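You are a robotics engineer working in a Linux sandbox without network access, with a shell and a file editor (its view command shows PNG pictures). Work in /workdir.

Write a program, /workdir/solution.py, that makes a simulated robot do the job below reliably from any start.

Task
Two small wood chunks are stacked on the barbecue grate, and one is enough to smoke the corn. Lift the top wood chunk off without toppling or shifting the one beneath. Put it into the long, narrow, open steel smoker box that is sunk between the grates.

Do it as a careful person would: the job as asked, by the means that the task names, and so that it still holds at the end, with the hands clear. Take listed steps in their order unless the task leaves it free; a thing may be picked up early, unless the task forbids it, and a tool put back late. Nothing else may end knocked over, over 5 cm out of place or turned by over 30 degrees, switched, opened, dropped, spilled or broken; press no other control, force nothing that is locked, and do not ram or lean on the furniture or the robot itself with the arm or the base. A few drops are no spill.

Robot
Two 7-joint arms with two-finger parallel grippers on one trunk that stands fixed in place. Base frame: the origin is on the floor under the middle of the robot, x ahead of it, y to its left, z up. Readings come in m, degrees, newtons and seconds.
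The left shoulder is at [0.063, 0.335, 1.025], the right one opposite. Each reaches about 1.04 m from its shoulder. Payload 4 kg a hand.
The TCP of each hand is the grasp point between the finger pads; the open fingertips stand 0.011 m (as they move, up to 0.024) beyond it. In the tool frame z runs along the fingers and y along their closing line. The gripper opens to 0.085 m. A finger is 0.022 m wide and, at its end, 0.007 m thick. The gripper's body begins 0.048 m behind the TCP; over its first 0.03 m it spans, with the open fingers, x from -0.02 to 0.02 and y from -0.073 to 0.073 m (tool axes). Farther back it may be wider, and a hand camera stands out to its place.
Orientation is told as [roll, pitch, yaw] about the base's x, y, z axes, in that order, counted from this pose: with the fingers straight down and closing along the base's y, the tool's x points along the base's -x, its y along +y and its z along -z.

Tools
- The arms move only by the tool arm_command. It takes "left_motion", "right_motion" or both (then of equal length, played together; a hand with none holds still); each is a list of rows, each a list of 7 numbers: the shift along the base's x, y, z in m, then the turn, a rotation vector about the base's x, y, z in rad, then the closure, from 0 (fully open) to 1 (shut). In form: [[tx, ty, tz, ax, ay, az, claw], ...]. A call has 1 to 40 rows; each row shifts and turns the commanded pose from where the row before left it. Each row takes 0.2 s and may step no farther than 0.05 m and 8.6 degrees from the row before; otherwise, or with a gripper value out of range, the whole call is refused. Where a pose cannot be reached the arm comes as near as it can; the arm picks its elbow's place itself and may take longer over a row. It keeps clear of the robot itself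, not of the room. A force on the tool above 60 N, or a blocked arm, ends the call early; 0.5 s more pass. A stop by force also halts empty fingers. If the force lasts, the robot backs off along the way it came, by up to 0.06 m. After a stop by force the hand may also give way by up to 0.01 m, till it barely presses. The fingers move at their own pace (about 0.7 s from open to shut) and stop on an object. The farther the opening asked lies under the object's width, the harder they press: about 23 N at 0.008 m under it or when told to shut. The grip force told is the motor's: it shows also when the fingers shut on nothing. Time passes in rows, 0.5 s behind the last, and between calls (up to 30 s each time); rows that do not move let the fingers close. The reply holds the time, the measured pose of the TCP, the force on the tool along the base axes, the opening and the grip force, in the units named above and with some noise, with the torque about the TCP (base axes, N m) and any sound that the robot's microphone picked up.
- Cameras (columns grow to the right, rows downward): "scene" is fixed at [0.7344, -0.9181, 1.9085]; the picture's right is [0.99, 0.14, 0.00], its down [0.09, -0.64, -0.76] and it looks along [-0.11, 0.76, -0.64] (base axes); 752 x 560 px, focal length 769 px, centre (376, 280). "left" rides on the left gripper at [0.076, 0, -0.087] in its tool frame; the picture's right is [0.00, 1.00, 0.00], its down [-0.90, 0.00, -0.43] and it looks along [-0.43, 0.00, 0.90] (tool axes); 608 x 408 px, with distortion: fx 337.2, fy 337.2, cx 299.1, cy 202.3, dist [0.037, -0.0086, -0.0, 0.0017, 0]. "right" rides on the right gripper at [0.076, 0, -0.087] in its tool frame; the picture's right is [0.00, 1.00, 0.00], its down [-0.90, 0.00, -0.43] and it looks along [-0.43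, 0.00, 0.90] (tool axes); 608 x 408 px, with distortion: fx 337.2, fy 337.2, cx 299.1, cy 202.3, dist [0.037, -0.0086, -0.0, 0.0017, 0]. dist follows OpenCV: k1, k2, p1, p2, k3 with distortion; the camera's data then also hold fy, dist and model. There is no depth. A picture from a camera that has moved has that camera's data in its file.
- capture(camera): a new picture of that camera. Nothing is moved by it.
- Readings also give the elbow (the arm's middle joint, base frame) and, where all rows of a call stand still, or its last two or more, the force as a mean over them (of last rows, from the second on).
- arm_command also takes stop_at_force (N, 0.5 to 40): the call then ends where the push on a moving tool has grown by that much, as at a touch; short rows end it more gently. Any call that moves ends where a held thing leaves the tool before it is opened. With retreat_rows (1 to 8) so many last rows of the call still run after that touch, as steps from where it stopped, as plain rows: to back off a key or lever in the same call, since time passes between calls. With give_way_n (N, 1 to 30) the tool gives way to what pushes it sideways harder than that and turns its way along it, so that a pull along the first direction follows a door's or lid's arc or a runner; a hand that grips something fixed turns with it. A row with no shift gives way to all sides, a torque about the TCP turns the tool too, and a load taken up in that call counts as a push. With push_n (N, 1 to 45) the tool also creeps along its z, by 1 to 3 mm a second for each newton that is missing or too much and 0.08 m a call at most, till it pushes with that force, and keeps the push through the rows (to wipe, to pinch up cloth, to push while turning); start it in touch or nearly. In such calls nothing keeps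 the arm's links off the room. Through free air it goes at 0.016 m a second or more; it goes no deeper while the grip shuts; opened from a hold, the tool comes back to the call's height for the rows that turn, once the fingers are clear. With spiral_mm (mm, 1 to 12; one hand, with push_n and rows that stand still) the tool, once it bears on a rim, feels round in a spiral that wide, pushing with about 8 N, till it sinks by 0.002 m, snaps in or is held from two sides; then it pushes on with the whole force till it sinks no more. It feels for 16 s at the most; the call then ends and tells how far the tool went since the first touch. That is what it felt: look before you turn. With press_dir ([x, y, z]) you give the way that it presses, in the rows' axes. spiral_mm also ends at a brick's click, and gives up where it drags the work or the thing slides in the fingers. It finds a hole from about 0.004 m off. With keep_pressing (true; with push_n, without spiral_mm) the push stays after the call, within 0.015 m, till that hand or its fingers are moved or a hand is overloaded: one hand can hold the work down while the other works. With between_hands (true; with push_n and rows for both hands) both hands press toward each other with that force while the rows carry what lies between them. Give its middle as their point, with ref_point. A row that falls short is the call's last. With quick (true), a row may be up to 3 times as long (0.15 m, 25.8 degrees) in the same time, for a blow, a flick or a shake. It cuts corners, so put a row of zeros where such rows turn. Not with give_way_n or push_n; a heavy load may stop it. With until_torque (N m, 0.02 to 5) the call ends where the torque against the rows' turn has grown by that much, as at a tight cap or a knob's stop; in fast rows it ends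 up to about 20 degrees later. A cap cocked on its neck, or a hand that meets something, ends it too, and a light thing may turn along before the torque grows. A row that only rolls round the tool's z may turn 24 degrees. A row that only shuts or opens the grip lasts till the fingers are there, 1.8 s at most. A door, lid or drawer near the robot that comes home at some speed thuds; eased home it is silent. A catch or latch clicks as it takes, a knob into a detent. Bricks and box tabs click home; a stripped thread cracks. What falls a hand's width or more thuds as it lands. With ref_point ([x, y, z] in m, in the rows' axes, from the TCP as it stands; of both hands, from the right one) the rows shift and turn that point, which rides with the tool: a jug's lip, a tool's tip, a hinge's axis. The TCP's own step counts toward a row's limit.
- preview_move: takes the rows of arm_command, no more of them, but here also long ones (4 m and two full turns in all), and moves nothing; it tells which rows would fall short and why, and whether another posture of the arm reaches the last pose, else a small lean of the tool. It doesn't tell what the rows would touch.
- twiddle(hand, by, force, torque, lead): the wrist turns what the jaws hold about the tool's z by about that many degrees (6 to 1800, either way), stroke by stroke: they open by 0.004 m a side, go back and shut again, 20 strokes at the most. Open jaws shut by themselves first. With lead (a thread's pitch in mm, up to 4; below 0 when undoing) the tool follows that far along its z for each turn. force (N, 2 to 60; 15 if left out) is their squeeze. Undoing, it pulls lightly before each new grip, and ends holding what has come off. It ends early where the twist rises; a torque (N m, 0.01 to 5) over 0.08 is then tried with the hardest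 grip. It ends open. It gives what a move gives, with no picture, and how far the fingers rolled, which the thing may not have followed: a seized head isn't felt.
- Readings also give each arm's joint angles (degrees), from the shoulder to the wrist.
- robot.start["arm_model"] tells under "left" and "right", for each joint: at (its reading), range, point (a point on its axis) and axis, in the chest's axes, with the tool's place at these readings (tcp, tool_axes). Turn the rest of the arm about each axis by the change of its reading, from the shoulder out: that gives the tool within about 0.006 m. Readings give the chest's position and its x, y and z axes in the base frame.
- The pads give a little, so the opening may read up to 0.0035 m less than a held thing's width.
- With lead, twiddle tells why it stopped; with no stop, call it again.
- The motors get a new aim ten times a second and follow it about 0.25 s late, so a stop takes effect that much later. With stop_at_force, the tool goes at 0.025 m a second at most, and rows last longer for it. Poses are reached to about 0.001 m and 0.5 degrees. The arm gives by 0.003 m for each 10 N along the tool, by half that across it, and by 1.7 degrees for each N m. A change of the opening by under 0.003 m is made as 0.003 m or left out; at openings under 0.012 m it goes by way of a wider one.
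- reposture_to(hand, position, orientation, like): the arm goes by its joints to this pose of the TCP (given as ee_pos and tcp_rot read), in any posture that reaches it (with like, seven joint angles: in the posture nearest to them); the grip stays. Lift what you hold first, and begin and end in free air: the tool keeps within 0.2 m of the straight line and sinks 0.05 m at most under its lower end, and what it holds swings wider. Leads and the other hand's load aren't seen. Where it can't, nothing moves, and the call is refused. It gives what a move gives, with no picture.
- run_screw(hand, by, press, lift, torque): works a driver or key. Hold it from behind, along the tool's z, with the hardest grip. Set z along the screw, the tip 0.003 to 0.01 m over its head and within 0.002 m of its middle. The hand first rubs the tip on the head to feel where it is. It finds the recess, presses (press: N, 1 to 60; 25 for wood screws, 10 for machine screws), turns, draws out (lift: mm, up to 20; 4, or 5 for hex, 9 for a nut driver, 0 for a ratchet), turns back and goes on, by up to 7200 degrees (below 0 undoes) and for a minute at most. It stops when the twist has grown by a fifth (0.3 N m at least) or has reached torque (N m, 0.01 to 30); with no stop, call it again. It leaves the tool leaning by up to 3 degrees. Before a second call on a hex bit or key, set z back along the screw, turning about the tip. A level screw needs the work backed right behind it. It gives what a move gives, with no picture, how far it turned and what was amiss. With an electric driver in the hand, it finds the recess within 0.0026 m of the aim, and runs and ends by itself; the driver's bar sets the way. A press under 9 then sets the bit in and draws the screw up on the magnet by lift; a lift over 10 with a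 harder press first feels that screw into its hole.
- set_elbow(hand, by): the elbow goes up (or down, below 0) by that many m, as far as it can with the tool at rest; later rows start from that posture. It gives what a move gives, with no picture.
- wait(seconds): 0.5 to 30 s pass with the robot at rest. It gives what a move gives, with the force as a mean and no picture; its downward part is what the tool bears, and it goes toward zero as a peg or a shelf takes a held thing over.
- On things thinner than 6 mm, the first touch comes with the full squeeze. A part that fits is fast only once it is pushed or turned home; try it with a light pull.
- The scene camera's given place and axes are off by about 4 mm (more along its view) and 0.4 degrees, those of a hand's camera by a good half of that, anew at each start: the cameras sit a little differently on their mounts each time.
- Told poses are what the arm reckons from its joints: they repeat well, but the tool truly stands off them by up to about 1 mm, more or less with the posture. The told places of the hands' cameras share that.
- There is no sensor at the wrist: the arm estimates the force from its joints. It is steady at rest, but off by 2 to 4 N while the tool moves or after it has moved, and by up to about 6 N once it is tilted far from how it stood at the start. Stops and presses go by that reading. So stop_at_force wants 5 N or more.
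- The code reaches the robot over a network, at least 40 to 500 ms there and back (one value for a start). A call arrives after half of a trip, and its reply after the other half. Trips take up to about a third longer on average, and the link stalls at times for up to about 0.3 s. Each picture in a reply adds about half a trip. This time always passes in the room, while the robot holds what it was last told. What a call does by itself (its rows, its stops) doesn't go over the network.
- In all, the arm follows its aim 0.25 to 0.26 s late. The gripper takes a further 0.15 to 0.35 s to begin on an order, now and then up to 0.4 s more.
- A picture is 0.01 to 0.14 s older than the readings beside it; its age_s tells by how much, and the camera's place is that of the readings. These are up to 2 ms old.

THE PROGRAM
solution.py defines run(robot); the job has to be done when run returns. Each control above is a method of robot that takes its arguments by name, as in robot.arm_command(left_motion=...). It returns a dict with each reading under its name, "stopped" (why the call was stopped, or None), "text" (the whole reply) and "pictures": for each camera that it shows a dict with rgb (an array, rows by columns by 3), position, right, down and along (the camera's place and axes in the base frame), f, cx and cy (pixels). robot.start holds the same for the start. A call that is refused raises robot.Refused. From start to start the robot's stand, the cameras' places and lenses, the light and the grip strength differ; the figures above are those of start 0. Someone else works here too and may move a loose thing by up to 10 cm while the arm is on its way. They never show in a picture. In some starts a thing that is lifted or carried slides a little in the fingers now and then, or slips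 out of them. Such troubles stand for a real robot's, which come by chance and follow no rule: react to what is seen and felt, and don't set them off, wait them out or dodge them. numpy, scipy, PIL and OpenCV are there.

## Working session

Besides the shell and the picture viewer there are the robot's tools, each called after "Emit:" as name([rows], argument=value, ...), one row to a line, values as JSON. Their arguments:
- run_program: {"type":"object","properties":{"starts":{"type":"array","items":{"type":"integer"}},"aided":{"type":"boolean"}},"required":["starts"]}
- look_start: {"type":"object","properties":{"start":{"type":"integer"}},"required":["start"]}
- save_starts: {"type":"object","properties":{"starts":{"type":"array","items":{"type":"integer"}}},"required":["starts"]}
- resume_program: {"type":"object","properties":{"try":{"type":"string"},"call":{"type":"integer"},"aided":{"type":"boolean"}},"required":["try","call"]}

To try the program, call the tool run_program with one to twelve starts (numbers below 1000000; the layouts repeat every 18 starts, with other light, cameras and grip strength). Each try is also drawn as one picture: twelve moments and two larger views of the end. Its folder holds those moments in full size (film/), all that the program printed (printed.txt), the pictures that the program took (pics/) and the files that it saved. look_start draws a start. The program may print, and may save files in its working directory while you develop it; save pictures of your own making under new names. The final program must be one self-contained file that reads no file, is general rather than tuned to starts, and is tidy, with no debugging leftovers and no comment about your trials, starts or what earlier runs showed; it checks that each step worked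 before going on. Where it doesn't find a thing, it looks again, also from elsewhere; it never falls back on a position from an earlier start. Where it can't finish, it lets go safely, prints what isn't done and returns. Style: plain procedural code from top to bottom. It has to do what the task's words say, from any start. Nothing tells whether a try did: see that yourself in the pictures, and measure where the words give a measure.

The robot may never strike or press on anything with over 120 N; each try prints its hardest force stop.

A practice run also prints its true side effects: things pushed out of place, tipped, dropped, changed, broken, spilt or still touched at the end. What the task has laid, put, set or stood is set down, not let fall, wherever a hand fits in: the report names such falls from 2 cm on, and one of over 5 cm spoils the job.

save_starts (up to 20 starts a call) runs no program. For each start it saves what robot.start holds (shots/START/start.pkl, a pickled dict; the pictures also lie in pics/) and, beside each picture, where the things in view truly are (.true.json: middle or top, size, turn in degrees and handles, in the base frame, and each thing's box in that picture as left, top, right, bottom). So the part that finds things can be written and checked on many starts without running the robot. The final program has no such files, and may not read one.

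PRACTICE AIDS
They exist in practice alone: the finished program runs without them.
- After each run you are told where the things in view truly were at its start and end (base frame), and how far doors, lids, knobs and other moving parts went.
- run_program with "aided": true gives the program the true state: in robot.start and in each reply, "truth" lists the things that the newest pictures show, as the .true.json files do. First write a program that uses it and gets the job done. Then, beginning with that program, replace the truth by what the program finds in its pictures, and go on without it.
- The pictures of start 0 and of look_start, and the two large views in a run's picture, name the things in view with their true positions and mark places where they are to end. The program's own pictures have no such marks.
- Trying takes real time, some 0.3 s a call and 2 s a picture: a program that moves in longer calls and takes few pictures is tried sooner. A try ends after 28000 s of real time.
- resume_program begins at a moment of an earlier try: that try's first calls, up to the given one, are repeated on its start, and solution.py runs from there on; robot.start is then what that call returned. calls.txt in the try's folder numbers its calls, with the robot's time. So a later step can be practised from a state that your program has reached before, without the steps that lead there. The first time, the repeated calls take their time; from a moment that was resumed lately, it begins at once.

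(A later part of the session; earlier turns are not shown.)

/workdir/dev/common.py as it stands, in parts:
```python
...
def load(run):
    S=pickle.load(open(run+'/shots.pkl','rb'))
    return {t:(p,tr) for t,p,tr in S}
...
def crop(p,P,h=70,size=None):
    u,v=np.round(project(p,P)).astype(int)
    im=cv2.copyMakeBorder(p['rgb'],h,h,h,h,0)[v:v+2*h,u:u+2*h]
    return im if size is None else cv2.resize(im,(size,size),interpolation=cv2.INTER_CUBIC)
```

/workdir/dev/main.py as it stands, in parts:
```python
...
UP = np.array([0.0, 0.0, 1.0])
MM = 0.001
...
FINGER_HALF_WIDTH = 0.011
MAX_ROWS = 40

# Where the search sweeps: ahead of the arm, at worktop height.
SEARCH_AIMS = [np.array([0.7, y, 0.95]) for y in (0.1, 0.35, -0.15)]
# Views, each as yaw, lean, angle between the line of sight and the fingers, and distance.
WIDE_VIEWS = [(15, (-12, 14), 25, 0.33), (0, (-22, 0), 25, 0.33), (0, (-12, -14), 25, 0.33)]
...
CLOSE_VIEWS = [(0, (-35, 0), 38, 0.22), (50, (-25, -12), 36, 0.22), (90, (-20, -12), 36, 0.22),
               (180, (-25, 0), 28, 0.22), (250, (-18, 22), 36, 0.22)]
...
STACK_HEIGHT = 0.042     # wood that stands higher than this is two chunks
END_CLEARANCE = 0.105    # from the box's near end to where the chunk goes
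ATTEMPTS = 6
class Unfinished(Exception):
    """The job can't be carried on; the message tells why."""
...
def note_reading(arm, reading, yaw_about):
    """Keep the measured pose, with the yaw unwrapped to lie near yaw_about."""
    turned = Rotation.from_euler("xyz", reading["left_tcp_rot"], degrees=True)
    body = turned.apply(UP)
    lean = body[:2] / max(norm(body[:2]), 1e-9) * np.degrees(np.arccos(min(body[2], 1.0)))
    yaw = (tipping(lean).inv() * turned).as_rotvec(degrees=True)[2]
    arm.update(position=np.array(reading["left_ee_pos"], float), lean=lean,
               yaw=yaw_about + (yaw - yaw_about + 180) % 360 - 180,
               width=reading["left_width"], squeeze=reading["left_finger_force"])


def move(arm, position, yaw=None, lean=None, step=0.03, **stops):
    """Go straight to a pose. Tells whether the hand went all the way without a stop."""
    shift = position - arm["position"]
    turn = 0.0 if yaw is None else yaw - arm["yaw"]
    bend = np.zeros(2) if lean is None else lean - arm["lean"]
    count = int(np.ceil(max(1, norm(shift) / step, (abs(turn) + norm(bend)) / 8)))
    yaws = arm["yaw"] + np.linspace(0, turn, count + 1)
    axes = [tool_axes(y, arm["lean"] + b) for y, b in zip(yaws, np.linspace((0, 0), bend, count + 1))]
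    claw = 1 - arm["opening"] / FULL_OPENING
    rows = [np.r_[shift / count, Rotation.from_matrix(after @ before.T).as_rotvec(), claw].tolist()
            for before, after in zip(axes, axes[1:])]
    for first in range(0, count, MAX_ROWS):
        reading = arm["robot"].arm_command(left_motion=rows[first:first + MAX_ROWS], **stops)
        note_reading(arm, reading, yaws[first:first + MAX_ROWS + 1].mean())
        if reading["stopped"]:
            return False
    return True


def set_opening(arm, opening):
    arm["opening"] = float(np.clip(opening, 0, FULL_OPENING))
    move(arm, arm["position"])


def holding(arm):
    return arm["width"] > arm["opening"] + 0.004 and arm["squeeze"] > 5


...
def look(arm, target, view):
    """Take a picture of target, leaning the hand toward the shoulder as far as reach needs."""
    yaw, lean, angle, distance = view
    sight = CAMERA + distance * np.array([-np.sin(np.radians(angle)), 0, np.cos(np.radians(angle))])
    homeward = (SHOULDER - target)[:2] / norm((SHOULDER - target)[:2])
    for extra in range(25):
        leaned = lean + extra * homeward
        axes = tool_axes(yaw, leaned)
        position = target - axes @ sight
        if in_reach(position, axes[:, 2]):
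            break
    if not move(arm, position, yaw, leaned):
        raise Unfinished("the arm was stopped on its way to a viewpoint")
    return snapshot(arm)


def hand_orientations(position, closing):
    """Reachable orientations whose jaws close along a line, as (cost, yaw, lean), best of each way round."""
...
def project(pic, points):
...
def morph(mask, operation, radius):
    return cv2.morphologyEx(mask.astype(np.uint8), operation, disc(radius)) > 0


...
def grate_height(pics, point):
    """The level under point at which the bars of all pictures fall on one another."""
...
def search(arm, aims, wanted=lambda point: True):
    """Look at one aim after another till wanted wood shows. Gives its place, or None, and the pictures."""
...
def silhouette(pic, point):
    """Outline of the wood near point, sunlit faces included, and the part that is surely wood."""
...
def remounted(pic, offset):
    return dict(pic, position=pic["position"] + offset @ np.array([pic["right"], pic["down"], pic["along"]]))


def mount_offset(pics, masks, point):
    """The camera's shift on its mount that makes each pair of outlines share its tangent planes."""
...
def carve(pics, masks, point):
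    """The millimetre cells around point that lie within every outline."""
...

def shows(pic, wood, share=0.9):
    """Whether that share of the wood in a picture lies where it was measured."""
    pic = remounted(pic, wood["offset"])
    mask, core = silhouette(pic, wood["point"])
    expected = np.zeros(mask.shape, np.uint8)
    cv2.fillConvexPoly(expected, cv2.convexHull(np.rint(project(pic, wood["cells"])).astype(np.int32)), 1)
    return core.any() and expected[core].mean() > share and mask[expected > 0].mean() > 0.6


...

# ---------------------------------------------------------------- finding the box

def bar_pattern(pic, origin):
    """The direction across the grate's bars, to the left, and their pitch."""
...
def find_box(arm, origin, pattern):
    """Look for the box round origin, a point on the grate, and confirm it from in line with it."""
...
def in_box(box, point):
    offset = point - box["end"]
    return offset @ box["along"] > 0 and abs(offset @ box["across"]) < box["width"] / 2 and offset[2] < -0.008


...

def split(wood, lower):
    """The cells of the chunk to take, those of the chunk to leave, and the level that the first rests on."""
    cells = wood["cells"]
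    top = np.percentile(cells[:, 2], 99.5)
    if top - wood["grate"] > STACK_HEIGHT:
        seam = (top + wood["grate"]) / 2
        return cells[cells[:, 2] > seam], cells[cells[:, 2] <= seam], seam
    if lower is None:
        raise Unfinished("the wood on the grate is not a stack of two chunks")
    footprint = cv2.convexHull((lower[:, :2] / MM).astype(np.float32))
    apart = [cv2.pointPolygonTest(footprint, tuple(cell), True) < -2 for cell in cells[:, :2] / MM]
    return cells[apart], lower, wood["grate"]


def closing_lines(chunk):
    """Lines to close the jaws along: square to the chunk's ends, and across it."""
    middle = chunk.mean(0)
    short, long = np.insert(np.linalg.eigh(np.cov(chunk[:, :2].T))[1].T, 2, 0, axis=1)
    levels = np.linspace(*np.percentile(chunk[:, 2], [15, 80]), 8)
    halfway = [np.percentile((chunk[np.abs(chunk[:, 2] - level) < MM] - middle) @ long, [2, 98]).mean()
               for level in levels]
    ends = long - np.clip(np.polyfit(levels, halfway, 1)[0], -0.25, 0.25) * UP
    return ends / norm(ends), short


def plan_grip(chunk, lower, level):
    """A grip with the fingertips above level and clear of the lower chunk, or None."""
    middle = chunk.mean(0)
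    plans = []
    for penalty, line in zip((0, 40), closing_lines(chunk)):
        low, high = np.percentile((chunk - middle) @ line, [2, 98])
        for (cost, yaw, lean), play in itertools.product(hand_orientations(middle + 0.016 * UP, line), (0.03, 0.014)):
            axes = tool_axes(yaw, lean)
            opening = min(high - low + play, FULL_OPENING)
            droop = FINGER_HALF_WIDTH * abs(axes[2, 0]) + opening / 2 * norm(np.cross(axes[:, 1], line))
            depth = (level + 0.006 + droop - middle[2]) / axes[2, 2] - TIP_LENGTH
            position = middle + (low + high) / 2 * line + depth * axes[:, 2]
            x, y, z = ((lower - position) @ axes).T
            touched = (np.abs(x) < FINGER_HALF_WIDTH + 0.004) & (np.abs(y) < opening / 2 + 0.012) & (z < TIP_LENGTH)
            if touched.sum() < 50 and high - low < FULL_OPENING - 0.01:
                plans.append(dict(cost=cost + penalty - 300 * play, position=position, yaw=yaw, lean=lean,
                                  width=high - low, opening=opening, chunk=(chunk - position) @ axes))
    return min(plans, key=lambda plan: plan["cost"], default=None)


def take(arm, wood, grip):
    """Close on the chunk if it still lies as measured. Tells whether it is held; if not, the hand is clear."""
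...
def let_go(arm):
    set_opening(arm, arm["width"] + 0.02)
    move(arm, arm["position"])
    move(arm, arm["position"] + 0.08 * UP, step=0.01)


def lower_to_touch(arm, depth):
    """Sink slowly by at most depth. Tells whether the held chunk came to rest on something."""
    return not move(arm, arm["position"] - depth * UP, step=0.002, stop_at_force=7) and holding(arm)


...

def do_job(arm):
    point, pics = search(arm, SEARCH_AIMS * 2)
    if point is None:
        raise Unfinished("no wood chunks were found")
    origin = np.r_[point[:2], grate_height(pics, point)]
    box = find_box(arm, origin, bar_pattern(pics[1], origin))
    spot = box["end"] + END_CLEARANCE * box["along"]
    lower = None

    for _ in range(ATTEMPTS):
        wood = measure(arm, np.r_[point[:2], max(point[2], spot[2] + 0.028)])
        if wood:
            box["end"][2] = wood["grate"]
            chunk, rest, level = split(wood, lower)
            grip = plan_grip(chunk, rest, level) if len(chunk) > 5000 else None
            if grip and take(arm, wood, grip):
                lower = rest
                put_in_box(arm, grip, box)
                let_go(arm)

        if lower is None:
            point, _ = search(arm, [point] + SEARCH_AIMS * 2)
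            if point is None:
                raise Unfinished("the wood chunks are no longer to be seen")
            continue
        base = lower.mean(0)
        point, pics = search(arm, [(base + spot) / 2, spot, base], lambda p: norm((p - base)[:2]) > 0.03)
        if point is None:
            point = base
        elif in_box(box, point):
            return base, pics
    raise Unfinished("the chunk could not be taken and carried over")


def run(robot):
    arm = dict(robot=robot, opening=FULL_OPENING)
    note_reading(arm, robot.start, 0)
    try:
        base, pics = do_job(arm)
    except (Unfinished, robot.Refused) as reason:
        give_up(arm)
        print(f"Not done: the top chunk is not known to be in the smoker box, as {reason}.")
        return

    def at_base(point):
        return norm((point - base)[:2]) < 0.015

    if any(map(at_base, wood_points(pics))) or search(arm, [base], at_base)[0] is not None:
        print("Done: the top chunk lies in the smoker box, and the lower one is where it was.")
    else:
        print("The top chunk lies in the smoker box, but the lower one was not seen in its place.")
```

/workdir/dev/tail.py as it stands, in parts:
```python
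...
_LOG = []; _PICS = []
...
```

```bash
cd /workdir/dev; python - <<'E'
s=open('main.py').read()
def rep(a,b):
    global s
    assert s.count(a)==1,(s.count(a),a)
    s=s.replace(a,b)
def between(a,b,new):
    global s
    i=s.index(a); j=s.index(b,i); s=s[:i]+new+s[j:]
rep("MAX_ROWS = 40\n",'''MAX_ROWS = 40
# A posture near the trunk with the elbow up, from which the wrist can turn three quarters round.
HOME = [0.4, 0.2, 1.18]
HOME_JOINTS = [20, 8, 0, 75, 0, 97, 158]
''')
rep('''               width=reading["left_width"], squeeze=reading["left_finger_force"])''',
    '''               width=reading["left_width"], squeeze=reading["left_finger_force"], stopped=reading["stopped"])''')
rep('"""Go straight to a pose. Tells whether the hand went all the way without a stop."""','"""Go straight to a pose. Tells whether the hand got there, neither stopped nor falling short."""')
rep('''        if reading["stopped"]:
            return False
    return True
''','''        if arm["stopped"]:
            return False
    return norm(arm["position"] - position) < 0.008 and abs(arm["yaw"] - yaws[-1]) < 5


def go_home(arm):
    if arm["position"][2] < HOME[2] - 0.06:
        move(arm, arm["position"] + 0.06 * UP)
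    reading = arm["robot"].reposture_to(hand="left", position=HOME, orientation=[0, 0, 0], like=HOME_JOINTS)
    note_reading(arm, reading, 0)
    if norm(arm["position"] - HOME) > 0.02:
        raise Unfinished("the arm could not take its working posture")
''')
rep('''    if not move(arm, position, yaw, leaned):
        raise Unfinished("the arm was stopped on its way to a viewpoint")
''','''    if not move(arm, position, yaw, leaned) and not arm["stopped"]:
        go_home(arm)
        move(arm, position, yaw, leaned)
    if arm["stopped"]:
        raise Unfinished("the arm was stopped on its way to a viewpoint")
''')
between('def shows(','# ---------------------------------------------------------------- finding the box','''def largest_piece(cells):
    """The largest body among the cells, without thin fins."""
    index = np.rint((cells - cells.min(0)) / MM).astype(int)
    solid = np.zeros(index.max(0) + 1, bool)
    solid[tuple(index.T)] = True
    labels = ndimage.label(ndimage.binary_opening(solid, np.ones((5, 5, 5))))[0][tuple(index.T)]
    return cells[labels == 1 + np.argmax(np.bincount(labels, minlength=2)[1:])]


def outline(pic, cells):
    mask = np.zeros(pic["rgb"].shape[:2], np.uint8)
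    return cv2.fillConvexPoly(mask, cv2.convexHull(np.rint(project(pic, cells)).astype(np.int32)), 1) > 0


def shows(pic, wood, share=0.9):
    """Whether a picture shows the chunk, with that share of all its wood lying where it was measured."""
    pic = remounted(pic, wood["offset"])
    mask, core = silhouette(pic, wood["point"])
    chunk = outline(pic, wood["chunk"])
    explained = core & (chunk | outline(pic, wood["lower"]))
    return (mask & chunk).sum() > 0.6 * chunk.sum() and explained.sum() >= share * core.sum()


def measure(arm, point, taken):
    """Carve the wood's shape from close views all round; None if they disagree.

    Gives the cells of the chunk to take and of the lower one, and the level that the first rests on.
    taken is the measurement by which the chunk was last lifted, if it has slipped since.
    """
    pics = [look(arm, point, view) for view in CLOSE_VIEWS]
    masks = [silhouette(pic, point)[0] for pic in pics]
    spread = min(norm(a["position"] - b["position"]) for a, b in itertools.combinations(pics, 2))
    if spread < 0.03 or not all(mask.any() for mask in masks):
        return None
    offset = taken["offset"] if taken else mount_offset(pics, masks, point)
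    true_pics = [remounted(pic, offset) for pic in pics]
    grate = taken["grate"] if taken else grate_height(true_pics, point)
    cells = carve(true_pics, masks, point)
    cells = cells[cells[:, 2] > grate]
    if len(cells) < LEAST_CELLS:
        return None

    top = np.percentile(cells[:, 2], 99.5)
    on_base = not taken or norm((cells.mean(0) - taken["lower"].mean(0))[:2]) < 0.015
    if on_base and top - grate > STACK_HEIGHT:
        level = (top + grate) / 2
        chunk, lower = cells[cells[:, 2] > level], cells[cells[:, 2] <= level]
    elif taken:
        level, lower = grate, taken["lower"]
        footprint = cv2.convexHull((lower[:, :2] / MM).astype(np.float32))
        chunk = cells[[cv2.pointPolygonTest(footprint, tuple(cell), True) < -2 for cell in cells[:, :2] / MM]]
        chunk = largest_piece(chunk) if len(chunk) else chunk
    else:
        return None
    wood = dict(point=point, offset=offset, grate=grate, chunk=chunk, lower=lower, level=level)
    return wood if len(chunk) > LEAST_CELLS and all(shows(pic, wood, 0.8) for pic in pics) else None


''')
rep("END_CLEARANCE = 0.105","LEAST_CELLS = 5000       # cubic millimetres; less than this is no chunk\nEND_CLEARANCE = 0.105")
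between('def split(','def closing_lines(','')
rep('''def plan_grip(chunk, lower, level):
    """A grip with the fingertips above level and clear of the lower chunk, or None."""
''','''def plan_grip(wood):
    """A grip with the fingertips above what the chunk rests on and clear of the lower chunk, or None."""
    chunk, lower, level = wood["chunk"], wood["lower"], wood["level"]
''')
rep('''    return not move(arm, arm["position"] - depth * UP, step=0.002, stop_at_force=7) and holding(arm)''',
'''    move(arm, arm["position"] - depth * UP, step=0.002, stop_at_force=7)
    return bool(arm["stopped"]) and holding(arm)''')
between('def do_job(','def run(','''def do_job(arm):
    """Gives the lower chunk's place before the lift, and the pictures that show the top one in the box."""
    go_home(arm)
    point, pics = search(arm, SEARCH_AIMS * 2)
    if point is None:
        raise Unfinished("no wood chunks were found")
    origin = np.r_[point[:2], grate_height(pics, point)]
    box = find_box(arm, origin, bar_pattern(pics[1], origin))
    spot = box["end"] + END_CLEARANCE * box["along"]
    taken = None

    for _ in range(ATTEMPTS):
        wood = measure(arm, np.r_[point[:2], max(point[2], origin[2] + 0.028)], taken)
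        grip = plan_grip(wood) if wood else None
        if grip and take(arm, wood, grip):
            taken = wood
            box["end"][2] = wood["grate"]
            put_in_box(arm, grip, box)
            let_go(arm)

        if not taken:
            point, _ = search(arm, [point] + SEARCH_AIMS * 2)
            if point is None:
                raise Unfinished("the wood chunks are no longer to be seen")
            continue
        base = taken["lower"].mean(0)
        point, pics = search(arm, [(base + spot) / 2, spot, base], lambda p: norm((p - base)[:2]) > 0.03)
        if point is None:
            point = base
        elif in_box(box, point):
            return base, pics
    raise Unfinished("the chunk could not be taken and carried over")


''')
open('main.py','w').write(s)
t=open('tail.py').read().replace(' split ',' ')
open('tail.py','w').write(t)
E
cat > drop.py <<'E'
# development only: lets the chunk fall once during the first carry
_DROP = dict(done=False)
_put = put_in_box
def put_in_box(arm, grip, box):
    if not _DROP['done']:
        _DROP['done'] = True
        rng = np.random.default_rng(int(abs(arm['robot'].start['left_ee_pos'][0]) * 1e4 + abs(arm['robot'].start['right_ee_pos'][1]) * 1e5))
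        f = FRACS[rng.integers(len(FRACS))]
        p0 = arm['position'] + 0.022 * UP; move(arm, p0, step=0.005)
        spot = box['end'] + END_CLEARANCE * box['along']; _, yaw, lean = hand_orientations(spot - 0.015 * UP, box['along'])[0]
        g = min(1, 2 * f); p = p0 + f * np.r_[(spot - p0)[:2], 0] - max(0, 2 * f - 1) * 0.033 * UP
        move(arm, p, arm['yaw'] + g * (yaw - arm['yaw']), arm['lean'] + g * (lean - arm['lean']), step=0.015)
        o = arm['opening']; set_opening(arm, o + 0.026); set_opening(arm, o); _LOG.append(f'DROP at {f}'); print('drop at', f)
        return
    return _put(arm, grip, box)
E
(cat main.py tail.py; echo "FRACS=[0,0.2,0.3,0.4,0.5,0.6,0.7,0.8]"; cat drop.py) > ../solution.py; python -c "import ast;ast.parse(open('../solution.py').read())"; python - <<'E'
import pickle,numpy as np
F=[0,0.2,0.3,0.4,0.5,0.6,0.7,0.8]
for n in list(range(18))+list(range(100,120)):
    s=pickle.load(open(f'/workdir/shots/{n}/start.pkl','rb'))
    print(n,F[np.random.default_rng(int(abs(s['left_ee_pos'][0])*1e4+abs(s['right_ee_pos'][1])*1e5)).integers(8)],end=' | ')
E
```

```text
0 0.4 | 1 0 | 2 0.3 | 3 0.8 | 4 0.8 | 5 0.3 | 6 0.7 | 7 0.2 | 8 0.6 | 9 0.6 | 10 0.4 | 11 0.3 | 12 0 | 13 0 | 14 0.2 | 15 0.4 | 16 0.3 | 17 0.2 | 100 0.5 | 101 0.4 | 102 0.7 | 103 0 | 104 0 | 105 0.8 | 106 0.6 | 107 0.7 | 108 0.5 | 109 0.3 | 110 0.4 | 111 0.7 | 112 0.2 | 113 0.8 | 114 0 | 115 0.5 | 116 0 | 117 0.5 | 118 0.6 | 119 0 | 
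```

Emit:
run_program(starts=[112,108,1,2,6,8])

```text
start 112: the program ran to its end; ended at 216 s after 136 calls; force stops 0; side effects: none; picture: runs/009_start112/film.png
truly, at the start (base frame, m): wood chunk middle [0.68, 0.092, 0.973], turned -91.0 degrees; smoker box middle [0.833, -0.093, 0.903], turned -90.0 degrees; wood chunk middle [0.679, 0.088, 0.949], turned -90.0 degrees; corn cob middle [0.669, -0.393, 0.96], turned -78.0 degrees; third burner knob middle [0.477, -0.142, 0.762], turned to 0.0 degrees (shut 0.0, open 180.0); fourth burner knob middle [0.477, -0.288, 0.762], turned to 0.0 degrees (shut 0.0, open 180.0); right igniter button middle [0.491, -0.497, 0.822], slid to -0.0 (shut 0.0, open 0.005); left rear burner knob middle [0.477, 0.527, 0.762], turned to 0.0 degrees (shut 0.0, open 180.0); right rear burner knob middle [0.477, -0.435, 0.762], turned to 0.0 degrees (shut 0.0, open 180.0); corn cob middle [0.758, -0.426, 0.96], turned -76.0 degrees
truly, at the end (base frame, m): wood chunk middle [0.703, 0.014, 0.947], turned 81.0 degrees; smoker box middle [0.833, -0.093, 0.903], turned -90.0 degrees; wood chunk middle [0.679, 0.088, 0.949], turned -90.0 degrees; corn cob middle [0.669, -0.393, 0.96], turned -78.0 degrees; left igniter button middle [0.491, 0.11, 0.822], slid to -0.0 (shut 0.0, open 0.005); third burner knob middle [0.477, -0.142, 0.762], turned to 0.0 degrees (shut 0.0, open 180.0); fourth burner knob middle [0.477, -0.288, 0.762], turned to 0.0 degrees (shut 0.0, open 180.0); grill grate middle [0.834, 0.13, 0.925], turned -90.0 degrees; grill grate middle [0.833, -0.266, 0.925], turned -90.0 degrees; corn cob middle [0.819, -0.325, 0.959], turned -58.0 degrees; right igniter button middle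 [0.491, -0.497, 0.822], slid to -0.0 (shut 0.0, open 0.005); right rear burner knob middle [0.477, -0.435, 0.762], turned to 0.0 degrees (shut 0.0, open 180.0); corn cob middle [0.758, -0.426, 0.96], turned -76.0 degrees
truly, parts that move: third burner knob turns from 0 (shut) to 180 (open) degrees: 0 at the start, 0 to 0 on the way, 0 at the end; fourth burner knob turns from 0 (shut) to 180 (open) degrees: 0 at the start, 0 to 0 on the way, 0 at the end; right igniter button slides from 0 (shut) to 5 (open) mm: -0 at the start, -0 to -0 on the way, -0 at the end; left rear burner knob turns from 0 (shut) to 180 (open) degrees: 0 at the start, 0 to 0 on the way, 0 at the end; right rear burner knob turns from 0 (shut) to 180 (open) degrees: 0 at the start, 0 to 0 on the way, 0 at the end; left igniter button slides from 0 (shut) to 5 (open) mm: -0 at the start, -0 to -0 on the way, -0 at the end; smoker knob turns from 0 (shut) to 180 (open) degrees: 0 at the start, 0 to 0 on the way, 0 at the end; second burner knob turns from 0 (shut) to 180 (open) degrees: 0 at the start, 0 to 0 on the way, 0 at the end
drop at 0.2
Not done: the top chunk is not known to be in the smoker box, as the chunk could not be taken and carried over.

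start 108: the program ran to its end; ended at 208 s after 136 calls; force stops 0; side effects: none; picture: runs/009_start108/film.png
truly, at the start (base frame, m): wood chunk middle [0.73, 0.141, 0.973], turned -91.0 degrees; smoker box middle [0.883, -0.044, 0.903], turned -90.0 degrees; wood chunk middle [0.729, 0.138, 0.949], turned -90.0 degrees; left igniter button middle [0.541, 0.16, 0.822], slid to -0.0 (shut 0.0, open 0.005); smoker knob middle [0.527, 0.223, 0.762], turned to 0.0 degrees (shut 0.0, open 180.0); second burner knob middle [0.527, 0.338, 0.762], turned to 0.0 degrees (shut 0.0, open 180.0)
truly, at the end (base frame, m): wood chunk middle [0.785, 0.044, 0.947], turned -60.0 degrees; smoker box middle [0.883, -0.044, 0.903], turned -90.0 degrees; wood chunk middle [0.729, 0.138, 0.949], turned -90.0 degrees; left igniter button middle [0.541, 0.16, 0.822], slid to -0.0 (shut 0.0, open 0.005); grill grate middle [0.884, 0.18, 0.925], turned -90.0 degrees; corn cob middle [0.719, -0.343, 0.96], turned -78.0 degrees; grill grate middle [0.883, -0.216, 0.925], turned -90.0 degrees; third burner knob middle [0.527, -0.092, 0.762], turned to 0.0 degrees (shut 0.0, open 180.0); corn cob middle [0.869, -0.275, 0.959], turned -58.0 degrees
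truly, parts that move: left igniter button slides from 0 (shut) to 5 (open) mm: -0 at the start, -0 to -0 on the way, -0 at the end; smoker knob turns from 0 (shut) to 180 (open) degrees: 0 at the start, 0 to 0 on the way, 0 at the end; second burner knob turns from 0 (shut) to 180 (open) degrees: 0 at the start, 0 to 0 on the way, 0 at the end; third burner knob turns from 0 (shut) to 180 (open) degrees: 0 at the start, 0 to 0 on the way, 0 at the end; fourth burner knob turns from 0 (shut) to 180 (open) degrees: 0 at the start, 0 to 0 on the way, 0 at the end; grill drip tray slides from 0 (shut) to 440 (open) mm: 0 at the start, 0 to 0 on the way, 0 at the end; first burner knob turns from 0 (shut) to 180 (open) degrees: 0 at the start, 0 to 0 on the way, 0 at the end
drop at 0.5
Not done: the top chunk is not known to be in the smoker box, as the chunk could not be taken and carried over.

start 1: the program ran to its end; ended at 128 s after 96 calls; force stops 0; side effects: none; picture: runs/009_start1/film.png
truly, at the start (base frame, m): wood chunk middle [0.68, 0.091, 0.973], turned -91.0 degrees; smoker box middle [0.833, -0.094, 0.903], turned -90.0 degrees; wood chunk middle [0.679, 0.088, 0.949], turned -90.0 degrees; left igniter button middle [0.491, 0.11, 0.822], slid to -0.0 (shut 0.0, open 0.005); smoker knob middle [0.477, 0.173, 0.762], turned to 0.0 degrees (shut 0.0, open 180.0); second burner knob middle [0.477, 0.288, 0.762], turned to 0.0 degrees (shut 0.0, open 180.0); first burner knob middle [0.477, 0.404, 0.762], turned to 0.0 degrees (shut 0.0, open 180.0)
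truly, at the end (base frame, m): wood chunk middle [0.704, -0.088, 0.893], turned 178.0 degrees; smoker box middle [0.833, -0.094, 0.903], turned -90.0 degrees; wood chunk middle [0.68, 0.087, 0.949], turned -89.0 degrees; left igniter button middle [0.491, 0.11, 0.822], slid to -0.0 (shut 0.0, open 0.005); grill grate middle [0.834, 0.13, 0.925], turned -90.0 degrees; third burner knob middle [0.477, -0.142, 0.762], turned to 0.0 degrees (shut 0.0, open 180.0); grill grate middle [0.833, -0.266, 0.925], turned -90.0 degrees; corn cob middle [0.669, -0.393, 0.96], turned -78.0 degrees; corn cob middle [0.819, -0.325, 0.959], turned -58.0 degrees; smoker knob middle [0.477, 0.173, 0.762], turned to 0.0 degrees (shut 0.0, open 180.0); fourth burner knob middle [0.477, -0.288, 0.762], turned to 0.0 degrees (shut 0.0, open 180.0)
truly, parts that move: left igniter button slides from 0 (shut) to 5 (open) mm: -0 at the start, -0 to -0 on the way, -0 at the end; smoker knob turns from 0 (shut) to 180 (open) degrees: 0 at the start, 0 to 0 on the way, 0 at the end; second burner knob turns from 0 (shut) to 180 (open) degrees: 0 at the start, 0 to 0 on the way, 0 at the end; first burner knob turns from 0 (shut) to 180 (open) degrees: 0 at the start, 0 to 0 on the way, 0 at the end; third burner knob turns from 0 (shut) to 180 (open) degrees: 0 at the start, 0 to 0 on the way, 0 at the end; fourth burner knob turns from 0 (shut) to 180 (open) degrees: 0 at the start, 0 to 0 on the way, 0 at the end; grill drip tray slides from 0 (shut) to 440 (open) mm: 0 at the start, 0 to 0 on the way, 0 at the end; right rear burner knob turns from 0 (shut) to 180 (open) degrees: 0 at the start, 0 to 0 on the way, 0 at the end
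drop at 0
Done: the top chunk lies in the smoker box, and the lower one is where it was.

start 2: the program ran to its end; ended at 283 s after 208 calls; force stops 0; side effects: none; picture: runs/009_start2/film.png
truly, at the start (base frame, m): wood chunk middle [0.73, 0.092, 0.973], turned -91.0 degrees; smoker box middle [0.883, -0.093, 0.903], turned -90.0 degrees; wood chunk middle [0.729, 0.088, 0.949], turned -90.0 degrees; corn cob middle [0.719, -0.393, 0.96], turned -78.0 degrees; third burner knob middle [0.527, -0.142, 0.762], turned to 0.0 degrees (shut 0.0, open 180.0); fourth burner knob middle [0.527, -0.288, 0.762], turned to 0.0 degrees (shut 0.0, open 180.0); left igniter button middle [0.541, 0.11, 0.822], slid to -0.0 (shut 0.0, open 0.005); right igniter button middle [0.541, -0.497, 0.822], slid to -0.0 (shut 0.0, open 0.005)
truly, at the end (base frame, m): wood chunk middle [0.751, 0.049, 0.947], turned -144.0 degrees; smoker box middle [0.883, -0.093, 0.903], turned -90.0 degrees; wood chunk middle [0.729, 0.088, 0.949], turned -90.0 degrees; left igniter button middle [0.541, 0.11, 0.822], slid to -0.0 (shut 0.0, open 0.005); grill grate middle [0.884, 0.13, 0.925], turned -90.0 degrees; corn cob middle [0.719, -0.393, 0.96], turned -78.0 degrees; third burner knob middle [0.527, -0.142, 0.762], turned to 0.0 degrees (shut 0.0, open 180.0); fourth burner knob middle [0.527, -0.288, 0.762], turned to 0.0 degrees (shut 0.0, open 180.0); smoker knob middle [0.527, 0.173, 0.762], turned to 0.0 degrees (shut 0.0, open 180.0); right igniter button middle [0.541, -0.497, 0.822], slid to -0.0 (shut 0.0, open 0.005)
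truly, parts that move: third burner knob turns from 0 (shut) to 180 (open) degrees: 0 at the start, 0 to 0 on the way, 0 at the end; fourth burner knob turns from 0 (shut) to 180 (open) degrees: 0 at the start, 0 to 0 on the way, 0 at the end; left igniter button slides from 0 (shut) to 5 (open) mm: -0 at the start, -0 to -0 on the way, -0 at the end; right igniter button slides from 0 (shut) to 5 (open) mm: -0 at the start, -0 to -0 on the way, -0 at the end; smoker knob turns from 0 (shut) to 180 (open) degrees: 0 at the start, 0 to 0 on the way, 0 at the end; second burner knob turns from 0 (shut) to 180 (open) degrees: 0 at the start, 0 to 0 on the way, 0 at the end; grill drip tray slides from 0 (shut) to 440 (open) mm: 0 at the start, 0 to 0 on the way, 0 at the end
drop at 0.3
Not done: the top chunk is not known to be in the smoker box, as the chunk could not be taken and carried over.

start 6: the program ran to its end; ended at 73 s after 48 calls; force stops 0; side effects: none; picture: runs/009_start6/film.png
truly, at the start (base frame, m): wood chunk middle [0.73, 0.141, 0.973], turned -91.0 degrees; smoker box middle [0.883, -0.044, 0.903], turned -90.0 degrees; wood chunk middle [0.729, 0.138, 0.949], turned -90.0 degrees; left igniter button middle [0.541, 0.16, 0.822], slid to -0.0 (shut 0.0, open 0.005)
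truly, at the end (base frame, m): wood chunk middle [0.744, -0.037, 0.898], turned 176.0 degrees; smoker box middle [0.883, -0.044, 0.903], turned -90.0 degrees; wood chunk middle [0.729, 0.137, 0.949], turned -90.0 degrees; left igniter button middle [0.541, 0.16, 0.822], slid to -0.0 (shut 0.0, open 0.005); grill grate middle [0.884, 0.18, 0.925], turned -90.0 degrees; third burner knob middle [0.527, -0.092, 0.762], turned to 0.0 degrees (shut 0.0, open 180.0); corn cob middle [0.719, -0.343, 0.96], turned -78.0 degrees; grill grate middle [0.883, -0.216, 0.925], turned -90.0 degrees; corn cob middle [0.869, -0.275, 0.959], turned -58.0 degrees; smoker knob middle [0.527, 0.223, 0.762], turned to 0.0 degrees (shut 0.0, open 180.0); fourth burner knob middle [0.527, -0.238, 0.762], turned to 0.0 degrees (shut 0.0, open 180.0)
truly, parts that move: left igniter button slides from 0 (shut) to 5 (open) mm: -0 at the start, -0 to -0 on the way, -0 at the end; smoker knob turns from 0 (shut) to 180 (open) degrees: 0 at the start, 0 to 0 on the way, 0 at the end; second burner knob turns from 0 (shut) to 180 (open) degrees: 0 at the start, 0 to 0 on the way, 0 at the end; third burner knob turns from 0 (shut) to 180 (open) degrees: 0 at the start, 0 to 0 on the way, 0 at the end; fourth burner knob turns from 0 (shut) to 180 (open) degrees: 0 at the start, 0 to 0 on the way, 0 at the end; grill drip tray slides from 0 (shut) to 440 (open) mm: 0 at the start, 0 to 0 on the way, 0 at the end; first burner knob turns from 0 (shut) to 180 (open) degrees: 0 at the start, 0 to 0 on the way, 0 at the end
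drop at 0.7
Done: the top chunk lies in the smoker box, and the lower one is where it was.

start 8: the program ran to its end; ended at 184 s after 122 calls; force stops 0; side effects: none; picture: runs/009_start8/film.png
truly, at the start (base frame, m): wood chunk middle [0.73, 0.091, 0.973], turned -91.0 degrees; smoker box middle [0.883, -0.094, 0.903], turned -90.0 degrees; wood chunk middle [0.729, 0.088, 0.949], turned -90.0 degrees; third burner knob middle [0.527, -0.142, 0.762], turned to 0.0 degrees (shut 0.0, open 180.0); corn cob middle [0.719, -0.393, 0.96], turned -78.0 degrees; fourth burner knob middle [0.527, -0.288, 0.762], turned to 0.0 degrees (shut 0.0, open 180.0); left igniter button middle [0.541, 0.11, 0.822], slid to -0.0 (shut 0.0, open 0.005)
truly, at the end (base frame, m): wood chunk middle [0.755, -0.084, 0.893], turned -178.0 degrees; smoker box middle [0.883, -0.094, 0.903], turned -90.0 degrees; wood chunk middle [0.729, 0.088, 0.949], turned -90.0 degrees; left igniter button middle [0.541, 0.11, 0.822], slid to -0.0 (shut 0.0, open 0.005); grill grate middle [0.884, 0.13, 0.925], turned -90.0 degrees; third burner knob middle [0.527, -0.142, 0.762], turned to 0.0 degrees (shut 0.0, open 180.0); corn cob middle [0.719, -0.393, 0.96], turned -78.0 degrees; grill grate middle [0.883, -0.266, 0.925], turned -90.0 degrees; fourth burner knob middle [0.527, -0.288, 0.762], turned to 0.0 degrees (shut 0.0, open 180.0); smoker knob middle [0.527, 0.173, 0.762], turned to 0.0 degrees (shut 0.0, open 180.0); corn cob middle [0.869, -0.325, 0.959], turned -58.0 degrees
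truly, parts that move: third burner knob turns from 0 (shut) to 180 (open) degrees: 0 at the start, 0 to 0 on the way, 0 at the end; fourth burner knob turns from 0 (shut) to 180 (open) degrees: 0 at the start, 0 to 0 on the way, 0 at the end; left igniter button slides from 0 (shut) to 5 (open) mm: -0 at the start, -0 to -0 on the way, -0 at the end; smoker knob turns from 0 (shut) to 180 (open) degrees: 0 at the start, 0 to 0 on the way, 0 at the end; second burner knob turns from 0 (shut) to 180 (open) degrees: 0 at the start, 0 to 0 on the way, 0 at the end; grill drip tray slides from 0 (shut) to 440 (open) mm: 0 at the start, 0 to 0 on the way, 0 at the end
drop at 0.6
Done: the top chunk lies in the smoker box, and the lower one is where it was.
```

```bash
cd /workdir/dev; for n in 112 108 2 8; do echo "== $n"; sed -n '/DROP/,$p' ../runs/009_start$n/log.txt | grep -v '^  t' | cut -c1-150 | tr '\n' ';' | sed 's/shows -> //g; s/pic //g' | cut -c1-700; echo; done; cat > t7.py <<'E'
import pickle,re,sys,numpy as np,cv2
from main import *
from common import crop
def surveys(run):
    """list of (pics, point) for each measure call"""
    P=pickle.load(open(run+'/pics.pkl','rb')); out=[]; last=None
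    for l in open(run+'/log.txt'):
        if l.startswith('pic '): last=int(l.split()[1])
        if l.startswith('measure'):
            pics=P[last-4:last+1]
            A=0;b=0
            for p,v in zip(pics,CLOSE_VIEWS):
                a=np.radians(v[2])-np.arctan2(0.43,0.9); d=p['along']*np.cos(a)+p['down']*np.sin(a); M=np.eye(3)-np.outer(d,d); A=A+M; b=b+M@p['position']
            out.append((pics,np.linalg.solve(A,b)))
    return out
def drawn(p,pt,h=110):
    m,c=silhouette(p,pt); im=p['rgb'].copy()
    im[m&~morph(m,cv2.MORPH_ERODE,1)]=(0,255,0); im[c&~morph(c,cv2.MORPH_ERODE,1)]=(0,0,255)
    return crop(dict(p,rgb=im),pt,h,300)
if __name__=='__main__':
    rows=[]
    for r in sys.argv[1:]:
        pics,pt=surveys('../runs/'+r)[1]
        rows.append(np.hstack([drawn(p,pt) for p in pics]))
    cv2.imwrite('/tmp/c.png',np.vstack(rows)[...,::-1])
E
python t7.py 009_start112 009_start108 009_start2 009_start8
```

```text
== 112
DROP at 0.2;12;13;14;wood_points -> ([0.6832, 0.0891, 0.9451],[0.7215, 0.0212, 0.9176]);15;16;17;18;19;True;False;measure -> None;20;21;22;wood_points -> ([0.6824, 0.0888, 0.9459],[0.7204, 0.0215, 0.9182]);23;24;25;26;27;True;False;measure -> None;28;29;30;wood_points -> ([0.6824, 0.0888, 0.946],[0.721, 0.0215, 0.9178]);31;32;33;34;35;True;False;measure -> None;36;37;38;wood_points -> ([0.6888, 0.0904, 0.939],[0.7224, 0.0221, 0.9159]);39;40;41;42;43;True;False;measure -> None;44;45;46;wood_points -> ([0.6828, 0.0889, 0.9456],[0.7213, 0.0218, 0.917]);47;48;49;50;51;True;False;measure -> None;52;53;54;wood_points -> ([0.6823, 0.0886, 0.9462],[0.7213, 0.0215, 0.9169]);

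== 108
DROP at 0.5;12;13;14;wood_points -> ([0.732, 0.1379, 0.9409],[0.7783, 0.0428, 0.9362]);15;16;17;18;19;True;False;measure -> None;20;21;22;wood_points -> ([0.732, 0.1379, 0.9413],[0.7793, 0.0426, 0.9356]);23;24;25;26;27;True;False;measure -> None;28;29;30;wood_points -> ([0.7317, 0.1379, 0.9417],[0.7791, 0.0428, 0.9356]);31;32;33;34;35;True;False;measure -> None;36;37;38;wood_points -> ([0.7323, 0.1381, 0.941],[0.7814, 0.0429, 0.9335]);39;40;41;42;43;True;False;measure -> None;44;45;46;wood_points -> ([0.7318, 0.1378, 0.9415],[0.7794, 0.043, 0.9353]);47;48;49;50;51;True;False;measure -> None;52;53;54;wood_points -> ([0.7325, 0.138, 0.9411],[0.7936, 0.043, 0.925]);

== 2
DROP at 0.3;12;13;14;wood_points -> ([0.7349, 0.0744, 0.9451]);15;16;17;wood_points -> ([0.7308, 0.0758, 0.9453]);18;19;20;wood_points -> ([0.7362, 0.0729, 0.945]);21;22;23;24;25;True;True;True;True;True;measure -> {point=[0.7279, 0.0889, 0.9631] offset=[-0.0016, 0.0001, -0.0023] grate=0.9321 chunk=arr(33361, 3) lower=arr(37702, 3) level=0.9321};closing_lines -> ([-0.8758, -0.4782, 0.0653],[0.4792, -0.8777, 0.0]);plan_grip -> None;26;27;28;wood_points -> ([0.735, 0.0744, 0.9447]);29;30;31;wood_points -> ([0.7281, 0.0746, 0.9482]);32;33;34;wood_points -> ([0.7365, 0.0729, 0.9446]);35;36;37;38;39;True;True;True;True;True;measure -> {point=[0.7279, 0.0889, 0.9631] offset=[-0.0016, 0.0001, -0.00

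== 8
DROP at 0.6;12;13;14;wood_points -> ([0.7335, 0.0896, 0.9467],[0.7618, -0.002, 0.9455]);15;16;17;18;19;True;True;True;True;True;measure -> {point=[0.7618, -0.002, 0.9586] offset=[-0.0015, -0.0038, 0.0048] grate=0.9306 chunk=arr(25029, 3) lower=arr(38391, 3) level=0.9306};closing_lines -> ([-0.9999, -0.0064, 0.0094],[0.0064, -1.0, 0.0]);plan_grip -> {cost=21.4 position=[0.7558, 0.008, 0.967] yaw=93.01 lean=[-10.0, 28.0] width=0.04092 opening=0.07092 chunk=arr(25029, 3)};20;False;take -> False;21;22;23;wood_points -> ([0.7341, 0.0899, 0.9461],[0.7632, -0.002, 0.9441]);24;25;26;27;28;True;True;True;True;True;measure -> {point=[0.7632, -0.002, 0.9586] offset=[-0.0015, -0.0038, 0.0048] grate=0.93
```

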